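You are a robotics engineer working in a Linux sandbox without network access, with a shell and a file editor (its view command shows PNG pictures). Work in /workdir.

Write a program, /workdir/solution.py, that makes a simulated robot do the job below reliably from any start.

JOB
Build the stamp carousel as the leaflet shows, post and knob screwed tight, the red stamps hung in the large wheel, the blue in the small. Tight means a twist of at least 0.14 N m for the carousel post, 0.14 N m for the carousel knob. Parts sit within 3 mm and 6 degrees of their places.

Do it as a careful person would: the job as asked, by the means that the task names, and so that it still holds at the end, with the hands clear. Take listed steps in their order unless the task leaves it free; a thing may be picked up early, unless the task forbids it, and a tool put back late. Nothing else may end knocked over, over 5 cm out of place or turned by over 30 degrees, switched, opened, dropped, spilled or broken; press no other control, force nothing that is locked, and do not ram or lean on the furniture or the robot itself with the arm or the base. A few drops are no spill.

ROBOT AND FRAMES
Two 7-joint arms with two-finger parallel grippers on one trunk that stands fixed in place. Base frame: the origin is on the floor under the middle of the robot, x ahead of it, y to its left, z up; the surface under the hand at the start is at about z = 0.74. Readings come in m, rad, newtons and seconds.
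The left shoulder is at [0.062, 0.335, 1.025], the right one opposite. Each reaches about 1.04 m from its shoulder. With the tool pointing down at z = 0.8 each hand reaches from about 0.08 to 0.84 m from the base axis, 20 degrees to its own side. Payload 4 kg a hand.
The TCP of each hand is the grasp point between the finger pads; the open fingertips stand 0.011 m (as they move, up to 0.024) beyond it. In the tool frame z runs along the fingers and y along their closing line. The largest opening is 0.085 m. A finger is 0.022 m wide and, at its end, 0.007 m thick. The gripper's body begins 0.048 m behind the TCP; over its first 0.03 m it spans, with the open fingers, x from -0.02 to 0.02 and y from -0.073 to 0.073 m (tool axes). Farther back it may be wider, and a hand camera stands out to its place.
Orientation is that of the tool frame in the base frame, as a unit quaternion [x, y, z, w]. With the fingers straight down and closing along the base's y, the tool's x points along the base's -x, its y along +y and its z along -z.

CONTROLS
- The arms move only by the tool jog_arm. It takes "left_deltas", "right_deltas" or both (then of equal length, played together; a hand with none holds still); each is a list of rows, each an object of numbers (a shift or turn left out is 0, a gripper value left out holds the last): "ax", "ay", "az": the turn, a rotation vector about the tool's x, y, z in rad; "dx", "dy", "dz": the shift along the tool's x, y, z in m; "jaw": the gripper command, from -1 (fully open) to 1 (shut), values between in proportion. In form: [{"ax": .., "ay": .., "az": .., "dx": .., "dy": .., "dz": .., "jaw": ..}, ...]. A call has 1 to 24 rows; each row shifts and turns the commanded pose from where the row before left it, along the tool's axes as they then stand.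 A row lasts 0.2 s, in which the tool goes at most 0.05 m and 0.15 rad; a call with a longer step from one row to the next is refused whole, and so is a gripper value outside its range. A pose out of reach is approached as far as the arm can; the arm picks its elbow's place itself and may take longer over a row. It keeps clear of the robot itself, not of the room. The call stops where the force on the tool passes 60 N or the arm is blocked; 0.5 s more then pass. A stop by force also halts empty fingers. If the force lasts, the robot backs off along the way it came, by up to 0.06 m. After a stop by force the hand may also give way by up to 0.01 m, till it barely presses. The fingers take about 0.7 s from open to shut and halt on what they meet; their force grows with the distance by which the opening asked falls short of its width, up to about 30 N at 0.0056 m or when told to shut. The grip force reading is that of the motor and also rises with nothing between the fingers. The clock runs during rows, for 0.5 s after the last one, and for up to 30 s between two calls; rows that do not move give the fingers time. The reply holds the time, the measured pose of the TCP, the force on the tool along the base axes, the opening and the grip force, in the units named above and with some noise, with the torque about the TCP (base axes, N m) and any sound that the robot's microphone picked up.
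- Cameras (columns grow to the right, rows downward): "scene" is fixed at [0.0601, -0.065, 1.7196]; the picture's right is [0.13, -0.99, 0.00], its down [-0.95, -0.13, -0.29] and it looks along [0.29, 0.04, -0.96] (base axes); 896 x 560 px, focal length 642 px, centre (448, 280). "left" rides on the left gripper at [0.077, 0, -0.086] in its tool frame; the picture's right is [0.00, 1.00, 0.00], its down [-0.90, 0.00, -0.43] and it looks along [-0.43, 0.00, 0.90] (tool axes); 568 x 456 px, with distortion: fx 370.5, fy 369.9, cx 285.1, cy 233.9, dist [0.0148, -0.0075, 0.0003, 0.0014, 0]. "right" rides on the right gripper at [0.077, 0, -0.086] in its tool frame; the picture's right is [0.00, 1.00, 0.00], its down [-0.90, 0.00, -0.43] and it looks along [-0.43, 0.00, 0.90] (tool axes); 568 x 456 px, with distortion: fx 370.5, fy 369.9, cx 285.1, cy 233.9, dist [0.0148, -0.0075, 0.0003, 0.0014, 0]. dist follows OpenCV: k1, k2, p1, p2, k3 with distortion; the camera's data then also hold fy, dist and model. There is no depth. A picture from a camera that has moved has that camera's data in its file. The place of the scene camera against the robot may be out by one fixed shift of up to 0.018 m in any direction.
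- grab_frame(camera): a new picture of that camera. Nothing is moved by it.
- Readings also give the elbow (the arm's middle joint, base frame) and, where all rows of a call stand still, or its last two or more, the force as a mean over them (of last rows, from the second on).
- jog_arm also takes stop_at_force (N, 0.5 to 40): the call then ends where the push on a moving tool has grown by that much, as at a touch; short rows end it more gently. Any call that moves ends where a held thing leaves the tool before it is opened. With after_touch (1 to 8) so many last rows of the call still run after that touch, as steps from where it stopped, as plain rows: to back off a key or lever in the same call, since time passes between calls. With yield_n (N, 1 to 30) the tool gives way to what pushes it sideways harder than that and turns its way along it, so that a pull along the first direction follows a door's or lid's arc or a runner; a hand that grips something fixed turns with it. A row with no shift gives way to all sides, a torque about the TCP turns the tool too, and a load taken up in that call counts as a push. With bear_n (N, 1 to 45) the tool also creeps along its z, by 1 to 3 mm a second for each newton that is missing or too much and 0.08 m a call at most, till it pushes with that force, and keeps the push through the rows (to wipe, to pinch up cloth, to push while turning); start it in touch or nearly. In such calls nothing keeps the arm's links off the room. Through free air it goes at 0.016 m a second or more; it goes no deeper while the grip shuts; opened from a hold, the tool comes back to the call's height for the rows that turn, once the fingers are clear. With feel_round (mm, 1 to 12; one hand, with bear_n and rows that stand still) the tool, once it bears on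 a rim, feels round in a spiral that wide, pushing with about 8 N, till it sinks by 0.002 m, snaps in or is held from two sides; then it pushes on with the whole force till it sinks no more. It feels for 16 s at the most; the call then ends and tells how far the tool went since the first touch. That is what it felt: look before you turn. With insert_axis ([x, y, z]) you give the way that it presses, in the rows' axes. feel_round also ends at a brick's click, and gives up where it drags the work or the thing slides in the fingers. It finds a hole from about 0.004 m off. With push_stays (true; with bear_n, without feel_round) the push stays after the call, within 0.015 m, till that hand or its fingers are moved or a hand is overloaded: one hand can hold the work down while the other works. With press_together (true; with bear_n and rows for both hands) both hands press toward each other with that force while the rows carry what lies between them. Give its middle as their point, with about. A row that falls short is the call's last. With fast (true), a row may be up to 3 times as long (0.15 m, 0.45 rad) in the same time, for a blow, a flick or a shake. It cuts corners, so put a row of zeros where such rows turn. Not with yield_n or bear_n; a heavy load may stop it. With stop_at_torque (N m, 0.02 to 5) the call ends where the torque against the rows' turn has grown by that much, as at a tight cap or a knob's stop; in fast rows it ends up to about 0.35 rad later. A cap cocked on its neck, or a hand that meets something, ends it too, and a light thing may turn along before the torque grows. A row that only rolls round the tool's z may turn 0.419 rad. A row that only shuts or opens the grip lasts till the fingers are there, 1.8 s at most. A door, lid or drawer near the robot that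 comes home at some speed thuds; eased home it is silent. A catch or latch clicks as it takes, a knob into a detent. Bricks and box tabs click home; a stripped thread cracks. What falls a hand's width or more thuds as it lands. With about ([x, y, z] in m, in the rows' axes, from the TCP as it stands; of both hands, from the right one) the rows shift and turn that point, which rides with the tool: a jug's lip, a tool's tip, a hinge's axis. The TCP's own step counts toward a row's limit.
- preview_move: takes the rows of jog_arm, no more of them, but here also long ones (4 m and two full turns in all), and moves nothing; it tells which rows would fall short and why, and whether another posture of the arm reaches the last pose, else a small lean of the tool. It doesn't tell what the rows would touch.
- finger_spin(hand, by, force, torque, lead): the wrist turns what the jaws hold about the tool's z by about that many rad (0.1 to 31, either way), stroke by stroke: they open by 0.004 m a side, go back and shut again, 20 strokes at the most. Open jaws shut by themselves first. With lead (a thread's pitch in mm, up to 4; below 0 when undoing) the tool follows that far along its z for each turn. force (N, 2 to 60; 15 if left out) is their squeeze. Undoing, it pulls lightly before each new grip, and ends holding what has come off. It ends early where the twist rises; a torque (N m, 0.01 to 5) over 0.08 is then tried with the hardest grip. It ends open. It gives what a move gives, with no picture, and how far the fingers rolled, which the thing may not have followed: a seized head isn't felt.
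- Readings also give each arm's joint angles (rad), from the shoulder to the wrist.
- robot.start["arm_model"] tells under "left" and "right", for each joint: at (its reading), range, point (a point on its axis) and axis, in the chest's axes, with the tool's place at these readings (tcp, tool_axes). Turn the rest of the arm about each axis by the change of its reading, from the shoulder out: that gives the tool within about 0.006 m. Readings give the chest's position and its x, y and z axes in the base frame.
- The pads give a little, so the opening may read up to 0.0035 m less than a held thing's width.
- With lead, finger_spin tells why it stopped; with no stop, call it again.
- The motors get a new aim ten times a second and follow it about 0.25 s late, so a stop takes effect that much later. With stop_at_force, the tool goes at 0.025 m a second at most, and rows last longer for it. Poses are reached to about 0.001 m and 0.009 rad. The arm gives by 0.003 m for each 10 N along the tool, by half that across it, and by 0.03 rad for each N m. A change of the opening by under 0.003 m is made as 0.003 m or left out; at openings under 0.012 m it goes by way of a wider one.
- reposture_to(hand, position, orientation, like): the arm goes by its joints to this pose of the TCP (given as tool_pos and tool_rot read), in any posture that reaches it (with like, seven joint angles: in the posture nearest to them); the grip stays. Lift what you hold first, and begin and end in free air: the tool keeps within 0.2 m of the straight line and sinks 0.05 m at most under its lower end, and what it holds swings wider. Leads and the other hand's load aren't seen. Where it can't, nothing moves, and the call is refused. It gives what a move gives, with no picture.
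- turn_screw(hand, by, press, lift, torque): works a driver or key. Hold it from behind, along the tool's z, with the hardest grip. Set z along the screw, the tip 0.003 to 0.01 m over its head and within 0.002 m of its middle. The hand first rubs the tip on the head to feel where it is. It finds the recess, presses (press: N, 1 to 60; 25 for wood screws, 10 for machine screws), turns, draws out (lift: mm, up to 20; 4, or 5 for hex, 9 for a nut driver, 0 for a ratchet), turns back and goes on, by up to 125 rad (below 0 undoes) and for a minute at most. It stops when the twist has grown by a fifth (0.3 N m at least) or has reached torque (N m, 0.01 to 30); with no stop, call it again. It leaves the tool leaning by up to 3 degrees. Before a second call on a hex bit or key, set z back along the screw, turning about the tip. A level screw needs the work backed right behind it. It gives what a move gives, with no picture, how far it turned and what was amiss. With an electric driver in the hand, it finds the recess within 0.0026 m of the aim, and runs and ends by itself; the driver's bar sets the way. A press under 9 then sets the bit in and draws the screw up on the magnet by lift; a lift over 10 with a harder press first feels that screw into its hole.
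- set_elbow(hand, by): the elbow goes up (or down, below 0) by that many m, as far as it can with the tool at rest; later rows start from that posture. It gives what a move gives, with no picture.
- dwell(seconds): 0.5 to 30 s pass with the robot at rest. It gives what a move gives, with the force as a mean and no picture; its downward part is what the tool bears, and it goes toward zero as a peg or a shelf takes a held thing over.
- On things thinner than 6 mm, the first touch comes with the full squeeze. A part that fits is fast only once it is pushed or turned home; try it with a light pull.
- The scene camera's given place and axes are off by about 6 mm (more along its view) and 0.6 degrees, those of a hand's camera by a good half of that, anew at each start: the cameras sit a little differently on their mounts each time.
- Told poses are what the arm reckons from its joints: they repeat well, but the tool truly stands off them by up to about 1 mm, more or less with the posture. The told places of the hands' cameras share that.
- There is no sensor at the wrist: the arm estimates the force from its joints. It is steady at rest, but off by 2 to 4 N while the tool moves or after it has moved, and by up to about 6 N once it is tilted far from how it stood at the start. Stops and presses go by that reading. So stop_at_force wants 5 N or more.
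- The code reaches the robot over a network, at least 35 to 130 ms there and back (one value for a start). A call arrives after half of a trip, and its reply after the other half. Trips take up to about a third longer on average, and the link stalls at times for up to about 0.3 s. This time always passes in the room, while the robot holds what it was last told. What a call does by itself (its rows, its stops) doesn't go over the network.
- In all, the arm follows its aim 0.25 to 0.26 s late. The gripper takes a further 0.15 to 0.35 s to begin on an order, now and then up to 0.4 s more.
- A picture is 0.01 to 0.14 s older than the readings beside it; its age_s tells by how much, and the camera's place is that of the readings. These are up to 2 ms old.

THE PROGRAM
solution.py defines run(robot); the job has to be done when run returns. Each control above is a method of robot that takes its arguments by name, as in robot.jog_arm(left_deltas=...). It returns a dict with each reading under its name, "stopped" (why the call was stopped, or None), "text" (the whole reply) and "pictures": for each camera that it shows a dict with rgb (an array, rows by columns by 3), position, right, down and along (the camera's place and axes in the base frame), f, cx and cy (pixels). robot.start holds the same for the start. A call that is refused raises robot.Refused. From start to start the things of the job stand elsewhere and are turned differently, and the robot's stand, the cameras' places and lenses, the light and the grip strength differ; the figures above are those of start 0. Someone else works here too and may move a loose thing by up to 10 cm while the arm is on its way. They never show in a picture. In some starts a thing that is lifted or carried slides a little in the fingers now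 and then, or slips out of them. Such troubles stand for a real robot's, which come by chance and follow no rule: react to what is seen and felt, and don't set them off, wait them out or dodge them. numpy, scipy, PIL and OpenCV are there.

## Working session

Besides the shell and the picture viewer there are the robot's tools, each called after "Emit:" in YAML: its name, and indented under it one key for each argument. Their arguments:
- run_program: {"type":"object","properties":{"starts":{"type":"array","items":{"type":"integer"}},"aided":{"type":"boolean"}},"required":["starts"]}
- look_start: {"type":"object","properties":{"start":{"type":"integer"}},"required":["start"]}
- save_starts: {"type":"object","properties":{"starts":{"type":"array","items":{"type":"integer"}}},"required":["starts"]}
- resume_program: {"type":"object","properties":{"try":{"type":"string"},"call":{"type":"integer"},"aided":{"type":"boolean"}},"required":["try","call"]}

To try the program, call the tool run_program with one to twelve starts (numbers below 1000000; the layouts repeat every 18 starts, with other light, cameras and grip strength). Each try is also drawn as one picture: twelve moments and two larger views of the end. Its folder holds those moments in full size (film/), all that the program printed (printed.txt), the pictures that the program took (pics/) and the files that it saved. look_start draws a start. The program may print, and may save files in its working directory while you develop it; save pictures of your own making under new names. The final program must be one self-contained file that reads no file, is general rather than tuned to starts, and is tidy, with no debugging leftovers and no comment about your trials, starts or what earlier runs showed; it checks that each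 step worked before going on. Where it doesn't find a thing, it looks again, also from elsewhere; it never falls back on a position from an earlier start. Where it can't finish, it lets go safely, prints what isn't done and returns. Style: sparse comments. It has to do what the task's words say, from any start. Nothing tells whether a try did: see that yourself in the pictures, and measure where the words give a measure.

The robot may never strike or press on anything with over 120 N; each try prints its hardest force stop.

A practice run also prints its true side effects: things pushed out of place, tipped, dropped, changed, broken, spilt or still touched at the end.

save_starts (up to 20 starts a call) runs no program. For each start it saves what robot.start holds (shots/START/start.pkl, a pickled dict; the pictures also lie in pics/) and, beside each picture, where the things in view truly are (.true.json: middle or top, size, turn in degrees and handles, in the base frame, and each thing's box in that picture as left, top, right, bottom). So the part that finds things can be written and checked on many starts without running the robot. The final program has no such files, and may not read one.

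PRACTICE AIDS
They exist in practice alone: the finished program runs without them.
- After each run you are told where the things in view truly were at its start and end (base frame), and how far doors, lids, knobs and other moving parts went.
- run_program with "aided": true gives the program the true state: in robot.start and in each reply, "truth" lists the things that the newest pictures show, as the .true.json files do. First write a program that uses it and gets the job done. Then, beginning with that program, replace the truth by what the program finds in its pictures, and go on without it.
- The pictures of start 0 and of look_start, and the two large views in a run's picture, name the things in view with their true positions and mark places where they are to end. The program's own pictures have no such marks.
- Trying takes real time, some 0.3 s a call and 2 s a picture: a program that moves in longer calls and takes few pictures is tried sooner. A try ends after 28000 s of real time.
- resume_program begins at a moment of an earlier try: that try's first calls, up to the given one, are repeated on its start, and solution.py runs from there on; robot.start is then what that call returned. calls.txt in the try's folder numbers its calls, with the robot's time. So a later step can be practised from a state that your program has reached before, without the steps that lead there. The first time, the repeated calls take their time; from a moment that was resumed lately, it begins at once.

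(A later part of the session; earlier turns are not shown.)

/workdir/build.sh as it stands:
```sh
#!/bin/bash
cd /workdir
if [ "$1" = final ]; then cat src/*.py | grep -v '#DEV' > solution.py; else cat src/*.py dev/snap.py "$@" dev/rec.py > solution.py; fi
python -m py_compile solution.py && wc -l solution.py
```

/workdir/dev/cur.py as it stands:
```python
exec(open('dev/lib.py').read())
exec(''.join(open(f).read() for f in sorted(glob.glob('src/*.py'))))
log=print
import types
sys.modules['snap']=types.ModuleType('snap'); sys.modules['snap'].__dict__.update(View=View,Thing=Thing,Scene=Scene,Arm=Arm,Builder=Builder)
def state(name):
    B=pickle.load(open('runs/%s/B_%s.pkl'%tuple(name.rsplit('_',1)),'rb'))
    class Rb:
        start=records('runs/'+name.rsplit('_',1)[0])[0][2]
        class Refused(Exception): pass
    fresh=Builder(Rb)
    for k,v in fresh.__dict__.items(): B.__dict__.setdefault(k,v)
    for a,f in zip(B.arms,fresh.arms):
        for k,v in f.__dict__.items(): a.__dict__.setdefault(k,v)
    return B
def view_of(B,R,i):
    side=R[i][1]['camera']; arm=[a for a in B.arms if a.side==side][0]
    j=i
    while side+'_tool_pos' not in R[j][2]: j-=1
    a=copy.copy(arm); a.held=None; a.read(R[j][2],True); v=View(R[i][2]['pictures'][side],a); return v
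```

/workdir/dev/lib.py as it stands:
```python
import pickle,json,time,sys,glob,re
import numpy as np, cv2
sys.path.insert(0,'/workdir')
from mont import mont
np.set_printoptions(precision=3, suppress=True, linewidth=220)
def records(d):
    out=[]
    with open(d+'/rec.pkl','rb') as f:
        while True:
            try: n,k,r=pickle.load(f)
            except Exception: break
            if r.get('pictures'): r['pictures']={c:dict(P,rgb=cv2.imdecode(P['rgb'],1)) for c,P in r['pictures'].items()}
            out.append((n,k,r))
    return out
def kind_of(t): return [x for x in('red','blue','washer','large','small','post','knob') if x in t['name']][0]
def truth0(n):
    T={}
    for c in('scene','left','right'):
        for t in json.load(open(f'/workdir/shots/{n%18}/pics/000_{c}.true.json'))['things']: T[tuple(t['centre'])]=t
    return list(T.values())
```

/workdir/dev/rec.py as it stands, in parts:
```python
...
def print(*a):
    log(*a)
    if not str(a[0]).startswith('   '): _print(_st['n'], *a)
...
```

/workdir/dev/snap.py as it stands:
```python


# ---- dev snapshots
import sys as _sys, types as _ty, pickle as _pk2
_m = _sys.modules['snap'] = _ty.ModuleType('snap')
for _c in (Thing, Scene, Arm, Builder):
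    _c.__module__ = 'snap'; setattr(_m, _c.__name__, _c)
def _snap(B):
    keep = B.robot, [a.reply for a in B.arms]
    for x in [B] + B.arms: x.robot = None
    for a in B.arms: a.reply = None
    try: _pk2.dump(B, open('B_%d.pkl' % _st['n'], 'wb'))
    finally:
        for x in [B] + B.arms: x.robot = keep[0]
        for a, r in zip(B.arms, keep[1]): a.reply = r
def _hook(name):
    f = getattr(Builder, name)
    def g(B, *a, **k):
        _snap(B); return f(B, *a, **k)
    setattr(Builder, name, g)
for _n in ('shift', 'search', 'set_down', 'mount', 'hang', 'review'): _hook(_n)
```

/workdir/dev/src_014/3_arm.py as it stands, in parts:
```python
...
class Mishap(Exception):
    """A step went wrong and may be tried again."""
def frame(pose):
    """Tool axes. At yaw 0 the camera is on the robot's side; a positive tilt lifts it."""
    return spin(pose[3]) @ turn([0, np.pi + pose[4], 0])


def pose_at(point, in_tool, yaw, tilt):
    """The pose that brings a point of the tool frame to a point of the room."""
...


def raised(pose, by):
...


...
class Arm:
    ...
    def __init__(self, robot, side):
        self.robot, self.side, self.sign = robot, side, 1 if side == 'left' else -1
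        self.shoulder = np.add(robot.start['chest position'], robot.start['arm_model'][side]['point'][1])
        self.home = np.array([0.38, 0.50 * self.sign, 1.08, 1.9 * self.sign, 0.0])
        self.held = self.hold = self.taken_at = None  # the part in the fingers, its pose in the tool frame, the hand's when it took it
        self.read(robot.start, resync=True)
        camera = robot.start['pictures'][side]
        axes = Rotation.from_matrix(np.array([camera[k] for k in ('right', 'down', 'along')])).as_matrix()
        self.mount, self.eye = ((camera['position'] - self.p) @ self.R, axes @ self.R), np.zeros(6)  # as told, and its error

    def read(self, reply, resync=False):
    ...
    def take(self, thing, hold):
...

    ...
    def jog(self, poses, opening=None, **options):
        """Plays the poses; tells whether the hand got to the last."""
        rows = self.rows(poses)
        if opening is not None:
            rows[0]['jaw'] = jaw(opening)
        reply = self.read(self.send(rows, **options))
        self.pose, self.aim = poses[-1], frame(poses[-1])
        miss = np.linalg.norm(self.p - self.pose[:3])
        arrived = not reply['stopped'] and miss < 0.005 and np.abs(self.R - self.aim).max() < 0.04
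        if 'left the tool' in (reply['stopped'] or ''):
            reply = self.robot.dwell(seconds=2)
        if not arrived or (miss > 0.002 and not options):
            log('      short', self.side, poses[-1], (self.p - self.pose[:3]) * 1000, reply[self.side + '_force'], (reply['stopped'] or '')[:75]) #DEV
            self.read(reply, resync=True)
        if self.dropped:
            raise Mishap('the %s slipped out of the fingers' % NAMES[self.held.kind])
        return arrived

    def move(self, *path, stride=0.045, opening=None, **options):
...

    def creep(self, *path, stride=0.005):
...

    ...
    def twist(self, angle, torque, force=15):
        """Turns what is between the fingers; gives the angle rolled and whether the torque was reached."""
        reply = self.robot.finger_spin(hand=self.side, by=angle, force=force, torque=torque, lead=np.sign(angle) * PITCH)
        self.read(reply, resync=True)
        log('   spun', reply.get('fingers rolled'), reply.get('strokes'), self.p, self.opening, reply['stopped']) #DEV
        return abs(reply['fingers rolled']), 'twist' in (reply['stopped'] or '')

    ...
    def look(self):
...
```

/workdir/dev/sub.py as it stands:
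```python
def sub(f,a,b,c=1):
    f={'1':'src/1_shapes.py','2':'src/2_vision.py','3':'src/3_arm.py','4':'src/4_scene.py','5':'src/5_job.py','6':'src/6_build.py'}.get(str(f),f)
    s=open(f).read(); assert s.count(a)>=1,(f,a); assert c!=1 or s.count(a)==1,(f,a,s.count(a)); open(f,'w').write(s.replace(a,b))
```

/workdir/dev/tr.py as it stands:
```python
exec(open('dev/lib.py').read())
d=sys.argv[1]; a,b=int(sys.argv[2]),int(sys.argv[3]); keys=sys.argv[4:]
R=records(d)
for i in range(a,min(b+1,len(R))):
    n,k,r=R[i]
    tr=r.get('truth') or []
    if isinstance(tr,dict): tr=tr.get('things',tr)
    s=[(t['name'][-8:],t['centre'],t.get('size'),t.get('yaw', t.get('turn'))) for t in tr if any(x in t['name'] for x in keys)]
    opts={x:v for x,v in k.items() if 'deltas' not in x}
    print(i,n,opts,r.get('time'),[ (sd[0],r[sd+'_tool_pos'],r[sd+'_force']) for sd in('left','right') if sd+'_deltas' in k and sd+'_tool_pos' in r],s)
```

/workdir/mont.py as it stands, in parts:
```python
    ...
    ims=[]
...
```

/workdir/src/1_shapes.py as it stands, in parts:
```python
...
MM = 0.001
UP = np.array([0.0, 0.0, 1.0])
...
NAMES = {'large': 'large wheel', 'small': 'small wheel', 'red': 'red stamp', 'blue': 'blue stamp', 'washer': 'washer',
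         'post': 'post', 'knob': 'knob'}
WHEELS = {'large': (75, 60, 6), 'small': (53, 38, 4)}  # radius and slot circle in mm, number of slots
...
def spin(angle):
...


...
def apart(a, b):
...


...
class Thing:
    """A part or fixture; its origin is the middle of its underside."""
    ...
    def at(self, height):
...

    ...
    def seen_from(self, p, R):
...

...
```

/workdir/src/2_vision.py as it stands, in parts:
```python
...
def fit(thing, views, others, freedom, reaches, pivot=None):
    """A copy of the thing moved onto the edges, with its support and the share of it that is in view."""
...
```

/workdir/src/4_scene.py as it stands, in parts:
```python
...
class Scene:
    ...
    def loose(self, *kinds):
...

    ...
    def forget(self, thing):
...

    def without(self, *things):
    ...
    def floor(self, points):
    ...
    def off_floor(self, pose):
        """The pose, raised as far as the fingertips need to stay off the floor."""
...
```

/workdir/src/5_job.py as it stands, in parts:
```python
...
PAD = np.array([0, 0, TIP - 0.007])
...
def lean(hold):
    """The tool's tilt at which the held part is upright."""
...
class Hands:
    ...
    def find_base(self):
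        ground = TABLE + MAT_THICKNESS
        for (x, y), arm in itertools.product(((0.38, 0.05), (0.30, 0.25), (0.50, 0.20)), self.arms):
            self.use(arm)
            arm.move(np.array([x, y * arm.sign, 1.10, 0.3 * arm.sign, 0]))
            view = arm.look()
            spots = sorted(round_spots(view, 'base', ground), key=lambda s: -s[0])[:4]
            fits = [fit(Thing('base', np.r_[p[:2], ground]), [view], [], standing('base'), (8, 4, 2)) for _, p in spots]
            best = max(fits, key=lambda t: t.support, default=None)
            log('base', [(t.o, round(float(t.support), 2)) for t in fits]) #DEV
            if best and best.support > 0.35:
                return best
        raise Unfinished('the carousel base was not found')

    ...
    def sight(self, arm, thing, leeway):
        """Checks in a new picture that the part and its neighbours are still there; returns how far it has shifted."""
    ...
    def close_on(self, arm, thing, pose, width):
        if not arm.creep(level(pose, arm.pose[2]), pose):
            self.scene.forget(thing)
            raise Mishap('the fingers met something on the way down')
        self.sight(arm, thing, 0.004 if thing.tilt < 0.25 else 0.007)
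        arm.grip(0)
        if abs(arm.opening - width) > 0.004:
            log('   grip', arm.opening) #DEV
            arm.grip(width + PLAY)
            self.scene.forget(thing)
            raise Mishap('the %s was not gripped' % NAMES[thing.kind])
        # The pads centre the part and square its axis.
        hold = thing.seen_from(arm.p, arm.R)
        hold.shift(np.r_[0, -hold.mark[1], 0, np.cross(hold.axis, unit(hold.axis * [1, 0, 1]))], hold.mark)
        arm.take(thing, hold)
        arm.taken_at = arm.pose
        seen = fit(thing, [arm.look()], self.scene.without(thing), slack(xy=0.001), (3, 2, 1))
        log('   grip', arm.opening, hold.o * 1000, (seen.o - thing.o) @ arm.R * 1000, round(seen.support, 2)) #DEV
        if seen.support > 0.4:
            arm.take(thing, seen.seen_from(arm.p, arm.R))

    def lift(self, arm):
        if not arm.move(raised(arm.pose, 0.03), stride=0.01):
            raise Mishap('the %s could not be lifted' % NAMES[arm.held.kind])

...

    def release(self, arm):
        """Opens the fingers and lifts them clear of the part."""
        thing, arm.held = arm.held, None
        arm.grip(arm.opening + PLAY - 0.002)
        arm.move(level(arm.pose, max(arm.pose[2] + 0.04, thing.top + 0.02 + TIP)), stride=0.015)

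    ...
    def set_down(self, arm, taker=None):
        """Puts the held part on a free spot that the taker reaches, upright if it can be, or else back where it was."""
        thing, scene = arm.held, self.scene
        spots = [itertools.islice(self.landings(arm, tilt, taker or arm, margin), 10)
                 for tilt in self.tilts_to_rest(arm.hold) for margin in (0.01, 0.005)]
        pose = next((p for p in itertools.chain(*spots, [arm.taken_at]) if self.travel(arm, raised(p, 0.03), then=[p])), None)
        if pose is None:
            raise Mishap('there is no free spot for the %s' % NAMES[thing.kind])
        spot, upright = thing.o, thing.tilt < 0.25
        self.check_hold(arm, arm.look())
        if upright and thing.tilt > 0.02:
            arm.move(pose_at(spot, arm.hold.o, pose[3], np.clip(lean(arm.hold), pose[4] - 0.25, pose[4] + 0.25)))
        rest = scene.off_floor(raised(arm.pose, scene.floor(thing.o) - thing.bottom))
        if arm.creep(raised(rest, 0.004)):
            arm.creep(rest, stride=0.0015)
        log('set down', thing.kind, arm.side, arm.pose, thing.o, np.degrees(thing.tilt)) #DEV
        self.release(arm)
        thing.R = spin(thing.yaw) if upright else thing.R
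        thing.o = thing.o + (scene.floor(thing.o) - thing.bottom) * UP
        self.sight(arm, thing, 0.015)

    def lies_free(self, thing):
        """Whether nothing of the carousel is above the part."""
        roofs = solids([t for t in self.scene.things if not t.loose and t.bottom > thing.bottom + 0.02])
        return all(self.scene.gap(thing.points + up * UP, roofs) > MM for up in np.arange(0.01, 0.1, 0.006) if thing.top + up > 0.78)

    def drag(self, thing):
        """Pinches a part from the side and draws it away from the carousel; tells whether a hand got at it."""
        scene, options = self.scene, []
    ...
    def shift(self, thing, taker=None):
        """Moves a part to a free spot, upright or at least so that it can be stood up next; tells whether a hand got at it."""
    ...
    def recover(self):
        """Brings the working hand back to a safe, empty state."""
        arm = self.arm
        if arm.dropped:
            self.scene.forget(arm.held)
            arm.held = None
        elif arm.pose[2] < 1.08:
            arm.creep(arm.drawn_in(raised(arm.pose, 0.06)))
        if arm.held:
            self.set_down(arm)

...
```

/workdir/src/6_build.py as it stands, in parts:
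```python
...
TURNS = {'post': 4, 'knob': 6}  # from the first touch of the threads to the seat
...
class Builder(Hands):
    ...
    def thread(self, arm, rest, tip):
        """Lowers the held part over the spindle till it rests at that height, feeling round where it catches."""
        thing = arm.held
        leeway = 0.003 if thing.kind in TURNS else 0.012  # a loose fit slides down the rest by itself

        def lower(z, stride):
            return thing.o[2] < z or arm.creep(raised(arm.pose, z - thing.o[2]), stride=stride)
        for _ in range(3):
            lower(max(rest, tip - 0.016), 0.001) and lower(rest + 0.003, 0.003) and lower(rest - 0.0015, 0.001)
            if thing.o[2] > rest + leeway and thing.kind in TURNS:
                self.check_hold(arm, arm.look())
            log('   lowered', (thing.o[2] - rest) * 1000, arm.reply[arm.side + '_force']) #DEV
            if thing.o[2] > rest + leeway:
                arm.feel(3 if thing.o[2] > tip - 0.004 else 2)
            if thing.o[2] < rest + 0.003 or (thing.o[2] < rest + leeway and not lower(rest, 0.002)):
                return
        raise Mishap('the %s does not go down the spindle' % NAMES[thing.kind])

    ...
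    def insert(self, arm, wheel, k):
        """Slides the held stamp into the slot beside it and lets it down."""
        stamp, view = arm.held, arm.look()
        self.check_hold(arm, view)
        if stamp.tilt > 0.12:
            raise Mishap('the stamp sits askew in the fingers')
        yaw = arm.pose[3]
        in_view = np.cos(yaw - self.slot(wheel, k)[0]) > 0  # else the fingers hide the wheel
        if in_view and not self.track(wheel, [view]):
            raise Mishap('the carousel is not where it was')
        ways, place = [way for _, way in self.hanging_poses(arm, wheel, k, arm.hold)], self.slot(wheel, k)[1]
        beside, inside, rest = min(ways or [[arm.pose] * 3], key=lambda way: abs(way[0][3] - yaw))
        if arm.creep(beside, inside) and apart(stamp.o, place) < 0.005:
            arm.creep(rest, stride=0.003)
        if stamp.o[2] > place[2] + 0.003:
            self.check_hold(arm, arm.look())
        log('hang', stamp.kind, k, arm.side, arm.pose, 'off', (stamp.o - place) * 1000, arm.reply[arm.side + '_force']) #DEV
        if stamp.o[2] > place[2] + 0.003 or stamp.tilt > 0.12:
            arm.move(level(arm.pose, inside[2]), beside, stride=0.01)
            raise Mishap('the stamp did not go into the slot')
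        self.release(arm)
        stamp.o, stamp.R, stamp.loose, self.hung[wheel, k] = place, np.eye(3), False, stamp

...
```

```bash
cd /workdir && grep -v '   try' runs/015_start43/log.txt | cut -c1-220 | grep -v -e '   slot' -e 'no way' | awk '$1>=235 && $1<=257'; python dev/tr.py runs/015_start43 246 258 post; python - <<'EOF'
exec(open('dev/lib.py').read())
R=records('runs/015_start43')
for i in range(240,258):
    r=R[i][2]; print(i,R[i][0],r.get('left_opening'),r.get('left_grasp_force'),r.get('stopped'),[t for t in r.get('truth',[]) if 'post' in t['name']])
print([t for t in R[319][2].get('truth',[]) if 'post' in t['name']])
R=records('runs/015_start10')
for i in range(245,260):
    r=R[i][2]; print(i,R[i][0],r.get('left_tool_pos'),r.get('left_opening'),r.get('left_grasp_force'),r.get('stopped'),[(t['centre'],t['yaw']) for t in r.get('truth',[]) if 'post' in t['name'] or 'large' in t['name']])
EOF
```

```text
 236  359 hang red 3 left [0.421 0.082 0.866 3.622 0.002] off [0.365 0.605 0.203] [0.0, -0.3, -0.1]
 239  362    track large [0.504 0.552] 27.6 0.86 0.29
 239  362    hung [1.221 0.35  0.   ] 0.75 0.57
 241  366 pick post left [ 0.563 -0.03   0.822  2.356  0.   ] room 0.03 22
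 242  366    sight [-0.619  0.201  0.   ] 0.61 0.79
 244  371    sight [-0.254  0.111  0.   ] 0.82 0.75
 246  372    grip 0.0241 [-0.93 -0.   73.8 ] [-0.117 -0.051 -0.001] 0.67
 250  378    hold [ 0.292 -0.21  -0.   ] -0.0 [0.27 0.28 0.28 0.28 0.11 0.31 0.33] 0.17
 251  380    track large [ 0.429 -0.107] 27.6 0.8 0.49
 254  384 mount post left [0.473 0.108 0.947 2.106 0.003] off [-0.233 -0.464]
 256  388    lowered -1.2022726875066114 [1.1, -1.0, 0.1]
 257  410       | fingers rolled: 3.142
 257  410       | strokes: 2
 257  410    spun 3.142 2 [0.474 0.109 0.93 ] 0.0 the grip shut on nothing
246 grab_frame {'camera': 'left'} None [] [('sel post', [0.564, -0.029, 0.806], [0.025, 0.025, 0.114], 90.0)]
247 jog_arm {} 373.9 [('l', [0.5635, -0.0285, 0.8526], [1.0, -0.5, -3.3])] [('sel post', [0.564, -0.029, 0.816], [0.025, 0.025, 0.114], 90.0)]
248 preview_move {} None [] [('sel post', [0.564, -0.029, 0.816], [0.025, 0.025, 0.114], 90.0)]
249 jog_arm {} 378.4 [('l', [0.4736, 0.1102, 0.963], [0.0, -1.1, -3.0])] [('sel post', [0.477, 0.104, 0.928], [0.025, 0.025, 0.114], 71.0)]
250 grab_frame {'camera': 'left'} None [] [('sel post', [0.477, 0.104, 0.928], [0.025, 0.025, 0.114], 71.0)]
251 jog_arm {} 379.8 [('l', [0.4737, 0.11, 0.9627], [0.1, -1.1, -3.1])] [('sel post', [0.477, 0.104, 0.928], [0.025, 0.025, 0.114], 71.0)]
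252 jog_arm {} 381.7 [('l', [0.4743, 0.1093, 0.947], [-0.2, -1.4, -0.5])] [('sel post', [0.478, 0.103, 0.912], [0.025, 0.025, 0.114], 71.0)]
253 jog_arm {} 382.9 [('l', [0.4743, 0.1091, 0.9473], [0.3, -1.6, -0.1])] [('sel post', [0.478, 0.103, 0.912], [0.025, 0.025, 0.114], 71.0)]
254 jog_arm {} 384.1 [('l', [0.4737, 0.1085, 0.9473], [0.0, -1.1, -1.0])] [('sel post', [0.477, 0.103, 0.912], [0.025, 0.025, 0.114], 71.0)]
255 jog_arm {'stop_at_force': 8} 387.3 [('l', [0.4737, 0.1085, 0.935], [1.1, -1.0, 0.0])] [('sel post', [0.477, 0.103, 0.9], [0.025, 0.025, 0.114], 71.0)]
256 jog_arm {'stop_at_force': 8} 388.3 [('l', [0.4737, 0.1086, 0.9346], [1.1, -1.0, 0.1])] [('sel post', [0.477, 0.103, 0.899], [0.025, 0.025, 0.114], 71.0)]
257 finger_spin {'hand': 'left', 'by': 12.566370614359172, 'force': 15, 'torque': 0.2, 'lead': np.float64(1.25)} 410.4 [] [('sel post', [0.499, 0.136, 0.85], [0.025, 0.025, 0.114], 63.0)]
258 finger_spin {'hand': 'left', 'by': 12.566370614359172, 'force': 15, 'torque': 0.2, 'lead': np.float64(1.25)} 412.5 [] [('sel post', [0.499, 0.136, 0.85], [0.025, 0.025, 0.114], 63.0)]
240 preview_move None None None [{'name': 'carousel post', 'centre': [0.563, -0.03, 0.806], 'size': [0.025, 0.025, 0.114], 'yaw': 90.0, 'tilt': 0, 'foot_top_z': [0.749, 0.863]}]
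241 jog_arm 0.0376 0.0 None [{'name': 'carousel post', 'centre': [0.563, -0.03, 0.806], 'size': [0.025, 0.025, 0.114], 'yaw': 90.0, 'tilt': 0, 'foot_top_z': [0.749, 0.863]}]
242 grab_frame None None None [{'name': 'carousel post', 'centre': [0.563, -0.03, 0.806], 'size': [0.025, 0.025, 0.114], 'yaw': 90.0, 'tilt': 0, 'foot_top_z': [0.749, 0.863]}]
243 jog_arm 0.0376 0.1 None [{'name': 'carousel post', 'centre': [0.563, -0.03, 0.806], 'size': [0.025, 0.025, 0.114], 'yaw': 90.0, 'tilt': 0, 'foot_top_z': [0.749, 0.863]}]
244 grab_frame None None None [{'name': 'carousel post', 'centre': [0.563, -0.03, 0.806], 'size': [0.025, 0.025, 0.114], 'yaw': 90.0, 'tilt': 0, 'foot_top_z': [0.749, 0.863]}]
245 jog_arm 0.0241 29.8 None [{'name': 'carousel post', 'centre': [0.564, -0.029, 0.806], 'size': [0.025, 0.025, 0.114], 'yaw': 90.0, 'tilt': 1, 'foot_top_z': [0.749, 0.863]}]
246 grab_frame None None None [{'name': 'carousel post', 'centre': [0.564, -0.029, 0.806], 'size': [0.025, 0.025, 0.114], 'yaw': 90.0, 'tilt': 1, 'foot_top_z': [0.749, 0.863]}]
247 jog_arm 0.0182 29.8 None [{'name': 'carousel post', 'centre': [0.564, -0.029, 0.816], 'size': [0.025, 0.025, 0.114], 'yaw': 90.0, 'tilt': 1, 'foot_top_z': [0.759, 0.874]}]
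248 preview_move None None None [{'name': 'carousel post', 'centre': [0.564, -0.029, 0.816], 'size': [0.025, 0.025, 0.114], 'yaw': 90.0, 'tilt': 1, 'foot_top_z': [0.759, 0.873]}]
249 jog_arm 0.0182 30.4 None [{'name': 'carousel post', 'centre': [0.477, 0.104, 0.928], 'size': [0.025, 0.025, 0.114], 'yaw': 71.0, 'tilt': 25, 'foot_top_z': [0.869, 0.987]}]
250 grab_frame None None None [{'name': 'carousel post', 'centre': [0.477, 0.104, 0.928], 'size': [0.025, 0.025, 0.114], 'yaw': 71.0, 'tilt': 25, 'foot_top_z': [0.869, 0.987]}]
251 jog_arm 0.0182 29.1 None [{'name': 'carousel post', 'centre': [0.477, 0.104, 0.928], 'size': [0.025, 0.025, 0.114], 'yaw': 71.0, 'tilt': 25, 'foot_top_z': [0.869, 0.987]}]
252 jog_arm 0.0182 29.8 None [{'name': 'carousel post', 'centre': [0.478, 0.103, 0.912], 'size': [0.025, 0.025, 0.114], 'yaw': 71.0, 'tilt': 25, 'foot_top_z': [0.853, 0.971]}]
253 jog_arm 0.0182 29.1 None [{'name': 'carousel post', 'centre': [0.478, 0.103, 0.912], 'size': [0.025, 0.025, 0.114], 'yaw': 71.0, 'tilt': 25, 'foot_top_z': [0.853, 0.971]}]
254 jog_arm 0.0182 29.6 None [{'name': 'carousel post', 'centre': [0.477, 0.103, 0.912], 'size': [0.025, 0.025, 0.114], 'yaw': 71.0, 'tilt': 25, 'foot_top_z': [0.853, 0.971]}]
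255 jog_arm 0.0182 29.4 None [{'name': 'carousel post', 'centre': [0.477, 0.103, 0.9], 'size': [0.025, 0.025, 0.114], 'yaw': 71.0, 'tilt': 25, 'foot_top_z': [0.841, 0.959]}]
256 jog_arm 0.0182 30.6 None [{'name': 'carousel post', 'centre': [0.477, 0.103, 0.899], 'size': [0.025, 0.025, 0.114], 'yaw': 71.0, 'tilt': 25, 'foot_top_z': [0.84, 0.958]}]
257 finger_spin 0.0 24.3 the grip shut on nothing [{'name': 'carousel post', 'centre': [0.499, 0.136, 0.85], 'size': [0.025, 0.025, 0.114], 'yaw': 63.0, 'tilt': 89, 'foot_top_z': [0.832, 0.868]}]
[{'name': 'carousel post', 'centre': [0.499, 0.136, 0.85], 'size': [0.025, 0.025, 0.114], 'yaw': 63.0, 'tilt': 89, 'foot_top_z': [0.832, 0.868]}]
245 grab_frame None None None None [([0.473, 0.06, 0.845], -91.0), ([0.563, -0.08, 0.806], 90.0)]
246 jog_arm [0.563, -0.0789, 0.851] 0.0101 24.7 stopped in row 5 (left hand): the held thing left the tool; the commanded pose is now the measured one [([0.473, 0.06, 0.845], -91.0), ([0.564, -0.08, 0.808], 89.0)]
247 dwell [0.5631, -0.0788, 0.8506] 0.0101 24.9 None [([0.473, 0.06, 0.845], -91.0), ([0.564, -0.08, 0.808], 89.0)]
248 jog_arm [0.5632, -0.0792, 0.911] 0.0101 24.4 None [([0.473, 0.06, 0.845], -91.0), ([0.564, -0.08, 0.868], 89.0)]
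249 preview_move None None None None [([0.473, 0.06, 0.845], -91.0), ([0.564, -0.08, 0.868], 89.0)]
250 jog_arm [0.5152, 0.1992, 0.886] 0.0101 24.2 None [([0.473, 0.06, 0.845], -78.0), ([0.515, 0.199, 0.843], 89.0)]
251 jog_arm [0.514, 0.1999, 0.851] 0.0101 24.9 None [([0.473, 0.06, 0.845], -78.0), ([0.514, 0.199, 0.808], 89.0)]
252 grab_frame None None None None [([0.473, 0.06, 0.845], -78.0), ([0.514, 0.199, 0.808], 89.0)]
253 jog_arm [0.5147, 0.1994, 0.8489] 0.0101 24.4 stopped in row 3 (left hand): the force on the tool changed by as much as was asked; the commanded pose now lies on the row's line, as far along as the tool got [([0.473, 0.06, 0.845], -78.0), ([0.515, 0.199, 0.806], 89.0)]
254 jog_arm [0.5147, 0.1994, 0.8489] 0.0203 0.0 None [([0.473, 0.06, 0.845], -78.0), ([0.515, 0.199, 0.806], 89.0)]
255 jog_arm [0.5143, 0.1997, 0.921] 0.0203 0.0 None [([0.473, 0.06, 0.845], -78.0), ([0.515, 0.199, 0.806], 89.0)]
256 grab_frame None None None None [([0.473, 0.06, 0.845], -78.0), ([0.515, 0.199, 0.806], 89.0)]
257 preview_move None None None None [([0.473, 0.06, 0.845], -78.0), ([0.515, 0.199, 0.806], 89.0)]
258 jog_arm [0.4211, 0.309, 1.06] 0.0847 0.2 None [([0.473, 0.06, 0.845], -78.0), ([0.515, 0.199, 0.806], 89.0)]
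259 grab_frame None None None None [([0.473, 0.06, 0.845], -78.0), ([0.515, 0.199, 0.806], 89.0)]
```

```bash
cd /workdir && grep -h '    hold' runs/01[345]*/log.txt | sed 's/.*\] [-0-9.]* \[//; s/\].*//' | awk '{m=0; for(i=1;i<=NF;i++) if($i>m) m=$i; print int(m*20)/20}' | sort | uniq -c; python - <<'EOF'
exec(open('dev/lib.py').read())
# change of the opening while a part is carried
for d in sorted(glob.glob('runs/015_*')):
    R=records(d); held={}; worst=[]
    for n,k,r in R[1:]:
        for s in('left','right'):
            if n=='jog_arm' and s+'_deltas' in k:
                j=k[s+'_deltas'][0].get('jaw')
                if j is not None:
                    if j==1: held[s]=r[s+'_opening']
                    else: held.pop(s,None)
                elif s in held: worst.append(round(1000*(r[s+'_opening']-held[s]),1))
            if n=='finger_spin': held.pop(k['hand'],None)
    print(d,sorted(set(worst)))
EOF
```

```text
      1 0.3
      2 0.55
      3 0.6
     12 0.65
     54 0.7
     90 0.75
    195 0.8
     21 0.85
      2 0.9
runs/015_start1 [0.0]
runs/015_start10 [-14.8, -0.3, 0.0]
runs/015_start11 [0.0]
runs/015_start14 [-0.3, 0.0]
runs/015_start15 [0.0]
runs/015_start16 [0.0]
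runs/015_start17 [-21.6, -0.5, 0.0]
runs/015_start43 [-30.0, -5.9, -0.6, 0.0]
```

```bash
cd /workdir && python - <<'EOF'
exec(open('dev/sub.py').read())
sub(3,'''        self.held = self.hold = self.taken_at = None  # the part in the fingers, its pose in the tool frame, the hand's when it took it
''','''        self.held = self.hold = None  # the part in the fingers and its pose in the tool frame
        self.taken_at = self.gripped = None  # the hand's pose and opening when it took the part
''')
sub(3,'''        if self.dropped:
            raise Mishap('the %s slipped out of the fingers' % NAMES[self.held.kind])
        return arrived
''','''        self.check_grip()
        return arrived

    def check_grip(self):
        if self.dropped:
            raise Mishap('the %s slipped out of the fingers' % NAMES[self.held.kind])
        if self.held and self.opening < self.gripped - 0.0015:
            self.gripped = self.opening
            raise Mishap('the %s slid in the fingers' % NAMES[self.held.kind])
''')
sub(3,'''        return abs(reply['fingers rolled'])''','''        self.check_grip()
        return abs(reply['fingers rolled'])''')
sub(5,"arm.taken_at = arm.pose\n","arm.taken_at, arm.gripped = arm.pose, arm.opening\n")
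s=open('src/5_job.py').read()
a=s.index("    def lift(self"); b=s.index("    def release")
s=s[:a]+'''    def measure_hold(self, arm):
        """Measures how the part sits in the fingers now: as before, slid down, or else turned. Gives the view if it was seen."""
        thing, view, (x, y, _), still, pads = arm.held, arm.look(), arm.R.T, np.zeros(3), arm.p + arm.R @ PAD

        def attempt(doubt, slid, turned, along, across, tilt):
            start = copy.copy(thing)
            start.shift(np.r_[-slid * MM * UP, still], pads)
            start.shift(np.r_[still, turned * y], pads)
            freedom = np.array([np.r_[across * MM * x, still], np.r_[0.4 * MM * y, still], np.r_[along * MM * UP, still],
                                np.r_[still, tilt * y], np.r_[still, 0.03 * thing.axis * (thing.kind in WHEELS)]]).T
            seen = fit(start, [view], self.scene.without(thing), freedom, (4, 2, 1), pads)
            return seen.support - doubt, seen
        fits = [attempt(0, 0, 0, 0, 0.3, 0)] + [attempt(0.07, slid, 0, 3, 0.2, 0) for slid in range(0, 16, 5)]
        fits += [attempt(0.14, slid, 0, 3, 1, 0.06) for slid in (0, 5)]
        if max(f[0] for f in fits) < 0.55:
            fits += [attempt(0.07, slid, 0, 3, 0.2, 0) for slid in range(20, 46, 5)]
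            fits += [attempt(0.14, slid, turned, 3, 1, 0.08) for slid in range(0, 40, 6) for turned in np.arange(-8, 9) * 0.15]
        seen = max(fits, key=lambda f: f[0])[1]
        hold = seen.seen_from(arm.p, arm.R)
        log('   hold', (hold.o - arm.hold.o) * 1000, round(lean(hold) - lean(arm.hold), 3), np.array([f[1].support for f in fits[:7]] + [seen.support]).round(2), round(seen.shown, 2)) #DEV
        if seen.support > 0.42:
            arm.take(thing, hold)
            return view
        arm.jog([arm.pose] * 3)  # notices if it is gone
        return None

    def check_hold(self, arm, tilt):
        """Makes sure that the held part is upright within that tilt; gives the view."""
        view = self.measure_hold(arm)
        if view is None or arm.held.tilt > tilt:
            raise Mishap('the %s sits askew in the fingers' % NAMES[arm.held.kind])
        return view

    def lift(self, arm):
        thing, before = arm.held, arm.hold.mark
        upright = thing.tilt < 0.25
        if not arm.move(raised(arm.pose, 0.03), stride=0.01):
            raise Mishap('the %s could not be lifted' % NAMES[thing.kind])
        self.check_hold(arm, 0.25 if upright else np.pi)
        if upright and np.linalg.norm(arm.hold.mark - before) > 0.005:
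            raise Mishap('the %s slid in the fingers' % NAMES[thing.kind])

'''+s[b:]
a=s.index("        spot, upright = thing.o, thing.tilt < 0.25\n"); b=s.index("    def lies_free")
s=s[:a]+'''        spot, upright = thing.o, thing.tilt < 0.25
        self.measure_hold(arm)
        if upright and thing.tilt > 0.02:
            arm.move(pose_at(spot, arm.hold.o, pose[3], np.clip(lean(arm.hold), pose[4] - 0.25, pose[4] + 0.25)))
        self.let_down(arm)

    def let_down(self, arm):
        """Lowers the held part onto what is under it and lets go."""
        thing, scene = arm.held, self.scene
        rest = scene.off_floor(raised(arm.pose, scene.floor(thing.o) - thing.bottom))
        if arm.creep(raised(rest, 0.004)):
            arm.creep(rest, stride=0.0015)
        log('set down', thing.kind, arm.side, arm.pose, thing.o, np.degrees(thing.tilt)) #DEV
        self.release(arm)
        thing.R = spin(thing.yaw) if thing.tilt < 0.25 else thing.R
        if thing.bottom < scene.floor(thing.o) + 0.005:
            thing.o = thing.o + (scene.floor(thing.o) - thing.bottom) * UP
        self.sight(arm, thing, 0.015)

'''+s[b:]
open('src/5_job.py','w').write(s)
sub(5,'''        thing, scene = arm.held, self.scene
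        spots = [''','''        thing = arm.held
        spots = [''')
sub(5,'''        if arm.dropped:
            self.scene.forget(arm.held)
            arm.held = None
        elif arm.pose[2] < 1.08:
''','''        if arm.dropped:
            self.scene.forget(arm.held)
            arm.held = None
        elif arm.held and self.measure_hold(arm) and arm.held.tilt < 0.05 and apart(arm.pose, arm.taken_at) < 0.003:
            self.let_down(arm)
        elif arm.pose[2] < 1.08:
''')
sub(6,'''        view = arm.look()
        self.check_hold(arm, view)
        if abs(lean(arm.hold)) > (0.05 if thing.kind in TURNS else 0.15):
            raise Mishap('the %s sits askew in the fingers' % NAMES[thing.kind])
''','''        view = self.check_hold(arm, 0.05 if thing.kind in TURNS else 0.15)
''')
sub(6,'''            if thing.o[2] > rest + leeway and thing.kind in TURNS:
                self.check_hold(arm, arm.look())
''','''            if thing.o[2] > rest + leeway and thing.kind in TURNS:
                self.measure_hold(arm)
''')
sub(6,'''        stamp, view = arm.held, arm.look()
        self.check_hold(arm, view)
        if stamp.tilt > 0.12:
            raise Mishap('the stamp sits askew in the fingers')
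        yaw = arm.pose[3]
''','''        stamp, view, yaw = arm.held, self.check_hold(arm, 0.12), arm.pose[3]
''')
sub(6,"            self.check_hold(arm, arm.look())\n","            self.measure_hold(arm)\n")
EOF
./build.sh; cat > dev/t_hold.py <<'EOF'
exec(open('dev/cur.py').read())
def go(name,snap,i_grip,i,kind,hold):
    B=state(name+'_%d'%snap); R=records('runs/'+name); v=view_of(B,R,i); arm=[a for a in B.arms if a.side==v.arm.side][0]
    arm.p,arm.R=v.tool; arm.look=lambda:v; arm.jog=lambda *a:None
    t=B.scene.loose(kind)[0]; arm.take(t,Thing(kind,hold,frame(np.zeros(5))))
    t0=time.time(); print(B.measure_hold(arm) is not None, t.at(0.057), np.degrees(t.tilt), time.time()-t0, [(x['centre'],x['tilt']) for x in R[i][2]['truth'] if kind in x['name']])
go('015_start43',239,246,250,'post',[-0.001,0,0.0738])
go('015_start10',238,246,252,'post',[-0.001,0,0.0722])
EOF
python dev/t_hold.py
```

```text
1613 solution.py
   hold [32.025  0.013 12.561] -0.461 [0.26 0.29 0.29 0.28 0.12 0.32 0.32 0.81] 0.47
True [0.476 0.105 0.928] 26.6382409895273 2.9257307052612305 [([0.477, 0.104, 0.928], 25)]
   hold [-0.065  0.214 28.974] 0.0 [0.07 0.07 0.42 0.51 0.54 0.11 0.44 0.71] 0.42
True [0.513 0.201 0.807] 0.1145784023439564 1.4161162376403809 [([0.514, 0.199, 0.808], 0)]
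```

```bash
cd /workdir && ./build.sh dev/inject.py
```

```text
1640 solution.py
```

Emit:
run_program:
  starts: [3,11,14,15]
  aided: true

```text
start 3: the program ran to its end; ended at 1646 s after 1151 calls; force stops 0; side effects: none; picture: runs/016_start3/film.png
truly, at the start (base frame, m): brass washer middle [0.538, -0.085, 0.759], turned -90.0 degrees; large wheel middle [0.571, 0.27, 0.76], turned -90.0 degrees; red knob stamp middle [0.468, 0.299, 0.78], turned 97.0 degrees; red knob stamp middle [0.379, 0.229, 0.78], turned 145.0 degrees; red knob stamp middle [0.428, -0.013, 0.78], turned -155.0 degrees; red knob stamp middle [0.475, 0.393, 0.771], turned -170.0 degrees; red knob stamp middle [0.532, -0.031, 0.78], turned -127.0 degrees; red knob stamp middle [0.63, -0.013, 0.78], turned -158.0 degrees; brass washer middle [0.478, -0.085, 0.759], turned -90.0 degrees; small wheel middle [0.501, -0.195, 0.76], turned 4.0 degrees; blue knob stamp middle [0.395, 0.112, 0.78], turned -171.0 degrees; blue knob stamp middle [0.394, -0.077, 0.78], turned -46.0 degrees; blue knob stamp middle [0.358, -0.009, 0.78], turned 177.0 degrees; blue knob stamp middle [0.338, -0.23, 0.771], turned 39.0 degrees; carousel post middle [0.613, -0.08, 0.806], turned 90.0 degrees; carousel knob middle [0.636, 0.055, 0.765], turned -36.0 degrees
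truly, at the end (base frame, m): large wheel middle [0.523, 0.06, 0.845], turned -94.0 degrees; red knob stamp middle [0.474, 0.094, 0.826], turned 110.0 degrees; red knob stamp middle [0.576, 0.086, 0.826], turned 130.0 degrees; red knob stamp middle [0.469, 0.035, 0.826], turned 7.0 degrees; red knob stamp middle [0.527, 0.119, 0.826], turned 126.0 degrees; red knob stamp middle [0.518, 0.002, 0.826], turned -71.0 degrees; red knob stamp middle [0.571, 0.027, 0.826], turned -118.0 degrees; small wheel middle [0.523, 0.061, 0.948], turned -1.0 degrees; blue knob stamp middle [0.525, 0.098, 0.929], turned -124.0 degrees; blue knob stamp middle [0.712, 0.004, 0.752], turned 160.0 degrees; blue knob stamp middle [0.486, 0.061, 0.929], turned -146.0 degrees; blue knob stamp middle [0.522, 0.024, 0.929], turned 55.0 degrees; carousel post middle [0.523, 0.06, 0.914], turned 177.0 degrees; carousel knob middle [0.565, 0.238, 0.765], turned -160.0 degrees; folded yellow t-shirt middle [0.513, -0.385, 0.771], turned -89.0 degrees; folded yellow t-shirt middle [0.523, -0.381, 0.75], turned -91.0 degrees
86 INJECT washer [ 0.523  0.022  0.91   1.068 -0.002]
89 Trouble: the washer slipped out of the fingers.
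103 Trouble: the washer is not where it was.
124 INJECT washer [0.624 0.159 0.839 1.571 0.   ]
127 Trouble: the washer slipped out of the fingers.
141 Trouble: the washer is not where it was.
200 INJECT large [0.552 0.188 0.863 1.042 0.004]
203 Trouble: the large wheel slipped out of the fingers.
257 INJECT knob [ 0.415 -0.099  0.887 -4.001 -0.562]
260 Trouble: the knob slipped out of the fingers.
344 INJECT red [ 0.61   0.106  0.879  0.498 -0.003]
347 Trouble: the red stamp slipped out of the fingers.
401 INJECT red [0.436 0.013 0.878 3.628 0.001]
404 Trouble: the red stamp slipped out of the fingers.
496 INJECT post [ 0.523  0.06   0.961 -1.896 -0.   ]
500 Trouble: the post slid in the fingers.
585 INJECT small [ 0.523 -0.07   0.9   -1.115  0.001]
588 Trouble: the small wheel slipped out of the fingers.
610 Trouble: the fingers met something on the way down.
633 Trouble: the fingers met something on the way down.
656 Trouble: the fingers met something on the way down.
680 Trouble: the fingers met something on the way down.
705 Trouble: the fingers met something on the way down.
729 Trouble: the fingers met something on the way down.
753 Trouble: the fingers met something on the way down.
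778 Trouble: the fingers met something on the way down.
806 Trouble: the small wheel sits askew in the fingers.
879 INJECT blue [ 0.358 -0.009  0.894  2.094 -0.   ]
882 Trouble: the blue stamp slipped out of the fingers.
939 INJECT blue [ 0.638 -0.     0.939  0.243  0.   ]
942 Trouble: the blue stamp slipped out of the fingers.
960 Trouble: no hand can get at the blue stamp.
979 Trouble: no hand can get at the blue stamp.
998 Trouble: no hand can get at the blue stamp.
1017 Trouble: no hand can get at the blue stamp.
1036 Trouble: no hand can get at the blue stamp.
1055 Trouble: no hand can get at the blue stamp.
1074 Trouble: no hand can get at the blue stamp.
1093 Trouble: no hand can get at the blue stamp.
1112 Trouble: no hand can get at the blue stamp.
1131 Trouble: no hand can get at the blue stamp.
1150 Trouble: no hand can get at the blue stamp.
1150 Stopped: the blue stamp could not be put in place. Not done: blue stamps, knob, the last check.
real 2968 cpu 216

start 11: the program ran to its end; ended at 894 s after 528 calls; force stops 0; side effects: none; picture: runs/016_start11/film.png
truly, at the start (base frame, m): brass washer middle [0.488, -0.135, 0.759], turned -90.0 degrees; large wheel middle [0.521, 0.22, 0.76], turned -90.0 degrees; red knob stamp middle [0.349, 0.307, 0.78], turned -61.0 degrees; red knob stamp middle [0.316, 0.202, 0.78], turned 138.0 degrees; red knob stamp middle [0.356, 0.043, 0.78], turned 99.0 degrees; red knob stamp middle [0.415, 0.274, 0.78], turned -90.0 degrees; red knob stamp middle [0.593, 0.088, 0.78], turned -113.0 degrees; red knob stamp middle [0.376, -0.1, 0.78], turned 0.0 degrees; brass washer middle [0.428, -0.135, 0.759], turned -90.0 degrees; small wheel middle [0.533, -0.225, 0.76], turned -90.0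 degrees; blue knob stamp middle [0.381, -0.22, 0.78], turned -161.0 degrees; blue knob stamp middle [0.4, -0.274, 0.78], turned -52.0 degrees; blue knob stamp middle [0.37, -0.145, 0.78], turned -3.0 degrees; blue knob stamp middle [0.447, -0.179, 0.78], turned 47.0 degrees; carousel post middle [0.563, -0.13, 0.806], turned 90.0 degrees; carousel knob middle [0.305, -0.048, 0.765], turned 29.0 degrees
truly, at the end (base frame, m): large wheel middle [0.474, 0.01, 0.845], turned -92.0 degrees; red knob stamp middle [0.475, 0.069, 0.826], turned -22.0 degrees; red knob stamp middle [0.421, -0.017, 0.826], turned -166.0 degrees; red knob stamp middle [0.525, -0.022, 0.826], turned 113.0 degrees; red knob stamp middle [0.424, 0.042, 0.826], turned -46.0 degrees; red knob stamp middle [0.526, 0.039, 0.826], turned -157.0 degrees; red knob stamp middle [0.472, -0.05, 0.826], turned -5.0 degrees; brass washer middle [0.452, -0.119, 0.751], turned -15.0 degrees; small wheel middle [0.533, -0.225, 0.76], turned -90.0 degrees; blue knob stamp middle [0.381, -0.22, 0.78], turned -161.0 degrees; blue knob stamp middle [0.4, -0.274, 0.78], turned -52.0 degrees; blue knob stamp middle [0.37, -0.145, 0.78], turned -3.0 degrees; blue knob stamp middle [0.447, -0.179, 0.78], turned 47.0 degrees; carousel post middle [0.473, 0.01, 0.914], turned 85.0 degrees; carousel knob middle [0.305, -0.048, 0.765], turned 29.0 degrees; folded yellow t-shirt middle [0.463, -0.435, 0.771], turned -89.0 degrees
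75 INJECT large [0.51  0.171 0.825 1.046 0.   ]
78 Trouble: the large wheel slipped out of the fingers.
124 INJECT red [0.357 0.29  0.849 1.089 0.   ]
127 Trouble: the red stamp slipped out of the fingers.
217 INJECT red [ 0.472 -0.12   0.879 -1.59   0.   ]
220 Trouble: the red stamp slipped out of the fingers.
300 INJECT washer [ 0.428 -0.135  0.838 -3.665  0.   ]
303 Trouble: the washer slipped out of the fingers.
320 Trouble: the washer was not gripped.
338 Trouble: the washer was not gripped.
348 Trouble: no hand can get at the washer.
367 Trouble: no hand can get at the washer.
387 Trouble: no hand can get at the washer.
407 Trouble: no hand can get at the washer.
427 Trouble: no hand can get at the washer.
447 Trouble: no hand can get at the washer.
467 Trouble: no hand can get at the washer.
487 Trouble: no hand can get at the washer.
507 Trouble: no hand can get at the washer.
527 Trouble: no hand can get at the washer.
527 Stopped: the washer could not be put in place. Not done: washer, small wheel, blue stamps, knob, the last check.
real 1659 cpu 119

start 14: the program ran to its end; ended at 896 s after 527 calls; force stops 0; side effects: none; picture: runs/016_start14/film.png
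truly, at the start (base frame, m): brass washer middle [0.538, -0.085, 0.759], turned -90.0 degrees; large wheel middle [0.571, 0.27, 0.76], turned -90.0 degrees; red knob stamp middle [0.367, 0.324, 0.78], turned 147.0 degrees; red knob stamp middle [0.45, 0.264, 0.78], turned 78.0 degrees; red knob stamp middle [0.356, 0.034, 0.78], turned 35.0 degrees; red knob stamp middle [0.454, 0.359, 0.78], turned -62.0 degrees; red knob stamp middle [0.386, 0.15, 0.78], turned -162.0 degrees; red knob stamp middle [0.623, 0.114, 0.78], turned -71.0 degrees; brass washer middle [0.478, -0.085, 0.759], turned -90.0 degrees; small wheel middle [0.583, -0.175, 0.76], turned -90.0 degrees; blue knob stamp middle [0.368, -0.121, 0.78], turned -104.0 degrees; blue knob stamp middle [0.41, 0.056, 0.78], turned -174.0 degrees; blue knob stamp middle [0.438, -0.057, 0.78], turned 86.0 degrees; blue knob stamp middle [0.392, -0.015, 0.78], turned -104.0 degrees; carousel post middle [0.613, -0.08, 0.806], turned 90.0 degrees; carousel knob middle [0.461, -0.221, 0.765], turned -89.0 degrees
truly, at the end (base frame, m): brass washer middle [0.551, 0.031, 0.841], turned -79.0 degrees; large wheel middle [0.523, 0.06, 0.845], turned -89.0 degrees; red knob stamp middle [0.522, 0.119, 0.826], turned 157.0 degrees; red knob stamp middle [0.471, 0.09, 0.826], turned 116.0 degrees; red knob stamp middle [0.523, -0.001, 0.826], turned 48.0 degrees; red knob stamp middle [0.577, 0.03, 0.826], turned 98.0 degrees; red knob stamp middle [0.575, 0.091, 0.826], turned 155.0 degrees; red knob stamp middle [0.472, 0.03, 0.826], turned 4.0 degrees; small wheel middle [0.583, -0.175, 0.76], turned -90.0 degrees; blue knob stamp middle [0.368, -0.121, 0.78], turned -104.0 degrees; blue knob stamp middle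 [0.625, 0.163, 0.78], turned -179.0 degrees; blue knob stamp middle [0.438, -0.057, 0.78], turned 85.0 degrees; blue knob stamp middle [0.392, -0.015, 0.78], turned -104.0 degrees; carousel post middle [0.523, 0.06, 0.914], turned 87.0 degrees; carousel knob middle [0.461, -0.221, 0.765], turned -89.0 degrees; folded yellow t-shirt middle [0.513, -0.385, 0.771], turned -89.0 degrees
69 INJECT blue [0.624 0.16  0.864 2.094 0.002]
72 Trouble: the blue stamp slipped out of the fingers.
109 Trouble: the fingers met something on the way down.
152 INJECT red [ 0.367  0.324  0.864  1.047 -0.   ]
155 Trouble: the red stamp slipped out of the fingers.
193 INJECT red [ 0.423  0.139  0.894  2.598 -0.003]
196 Trouble: the red stamp slipped out of the fingers.
360 INJECT washer [ 0.529  0.005  1.012 -0.895 -0.003]
363 Trouble: the washer slipped out of the fingers.
526 Stopped: a washer cannot be found. Not done: washer, small wheel, blue stamps, knob, the last check.
real 1692 cpu 110

start 15: the program ran to its end; ended at 835 s after 626 calls; force stops 0; side effects: none; picture: runs/016_start15/film.png
truly, at the start (base frame, m): brass washer middle [0.438, -0.185, 0.759], turned -90.0 degrees; large wheel middle [0.471, 0.17, 0.76], turned -90.0 degrees; red knob stamp middle [0.324, 0.208, 0.78], turned 141.0 degrees; red knob stamp middle [0.297, -0.077, 0.78], turned 140.0 degrees; red knob stamp middle [0.351, 0.153, 0.78], turned 157.0 degrees; red knob stamp middle [0.547, 0.285, 0.771], turned 132.0 degrees; red knob stamp middle [0.294, 0.15, 0.78], turned -13.0 degrees; red knob stamp middle [0.295, -0.005, 0.78], turned 42.0 degrees; brass washer middle [0.378, -0.185, 0.759], turned -90.0 degrees; small wheel middle [0.524, -0.289, 0.76], turned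 89.0 degrees; blue knob stamp middle [0.453, -0.143, 0.78], turned 162.0 degrees; blue knob stamp middle [0.404, -0.234, 0.78], turned -116.0 degrees; blue knob stamp middle [0.311, -0.155, 0.78], turned -105.0 degrees; blue knob stamp middle [0.35, -0.33, 0.78], turned -134.0 degrees; carousel post middle [0.513, -0.18, 0.806], turned 90.0 degrees; carousel knob middle [0.426, -0.325, 0.765], turned 78.0 degrees
truly, at the end (base frame, m): large wheel middle [0.423, -0.04, 0.845], turned -91.0 degrees; red knob stamp middle [0.373, -0.009, 0.826], turned -161.0 degrees; red knob stamp middle [0.422, -0.1, 0.826], turned 167.0 degrees; red knob stamp middle [0.371, -0.069, 0.826], turned -144.0 degrees; red knob stamp middle [0.425, 0.019, 0.826], turned 130.0 degrees; red knob stamp middle [0.476, -0.012, 0.826], turned -88.0 degrees; red knob stamp middle [0.402, -0.18, 0.761], turned 8.0 degrees; brass washer middle [0.378, -0.186, 0.759], turned 35.0 degrees; small wheel middle [0.524, -0.289, 0.76], turned 89.0 degrees; blue knob stamp middle [0.343, 0.08, 0.78], turned -154.0 degrees; blue knob stamp middle [0.404, -0.234, 0.78], turned -116.0 degrees; blue knob stamp middle [0.311, -0.155, 0.78], turned -104.0 degrees; blue knob stamp middle [0.35, -0.33, 0.78], turned -134.0 degrees; carousel post middle [0.513, -0.18, 0.806], turned 90.0 degrees; carousel knob middle [0.426, -0.325, 0.765], turned 78.0 degrees; folded yellow t-shirt middle [0.413, -0.485, 0.771], turned -89.0 degrees
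52 INJECT blue [ 0.393 -0.023  0.955 -2.86  -0.002]
55 Trouble: the blue stamp slipped out of the fingers.
236 Trouble: the red stamp slipped out of the fingers.
256 INJECT red [ 0.429 -0.17   0.894 -0.542 -0.002]
259 Trouble: the red stamp slipped out of the fingers.
435 Trouble: no hand can get at the red stamp.
454 Trouble: no hand can get at the red stamp.
473 Trouble: no hand can get at the red stamp.
492 Trouble: no hand can get at the red stamp.
511 Trouble: no hand can get at the red stamp.
530 Trouble: no hand can get at the red stamp.
549 Trouble: no hand can get at the red stamp.
568 Trouble: no hand can get at the red stamp.
587 Trouble: no hand can get at the red stamp.
606 Trouble: no hand can get at the red stamp.
625 Trouble: no hand can get at the red stamp.
625 Stopped: the red stamp could not be put in place. Not done: red stamps, post, washer, small wheel, blue stamps, knob, the last check.
real 1457 cpu 130
```

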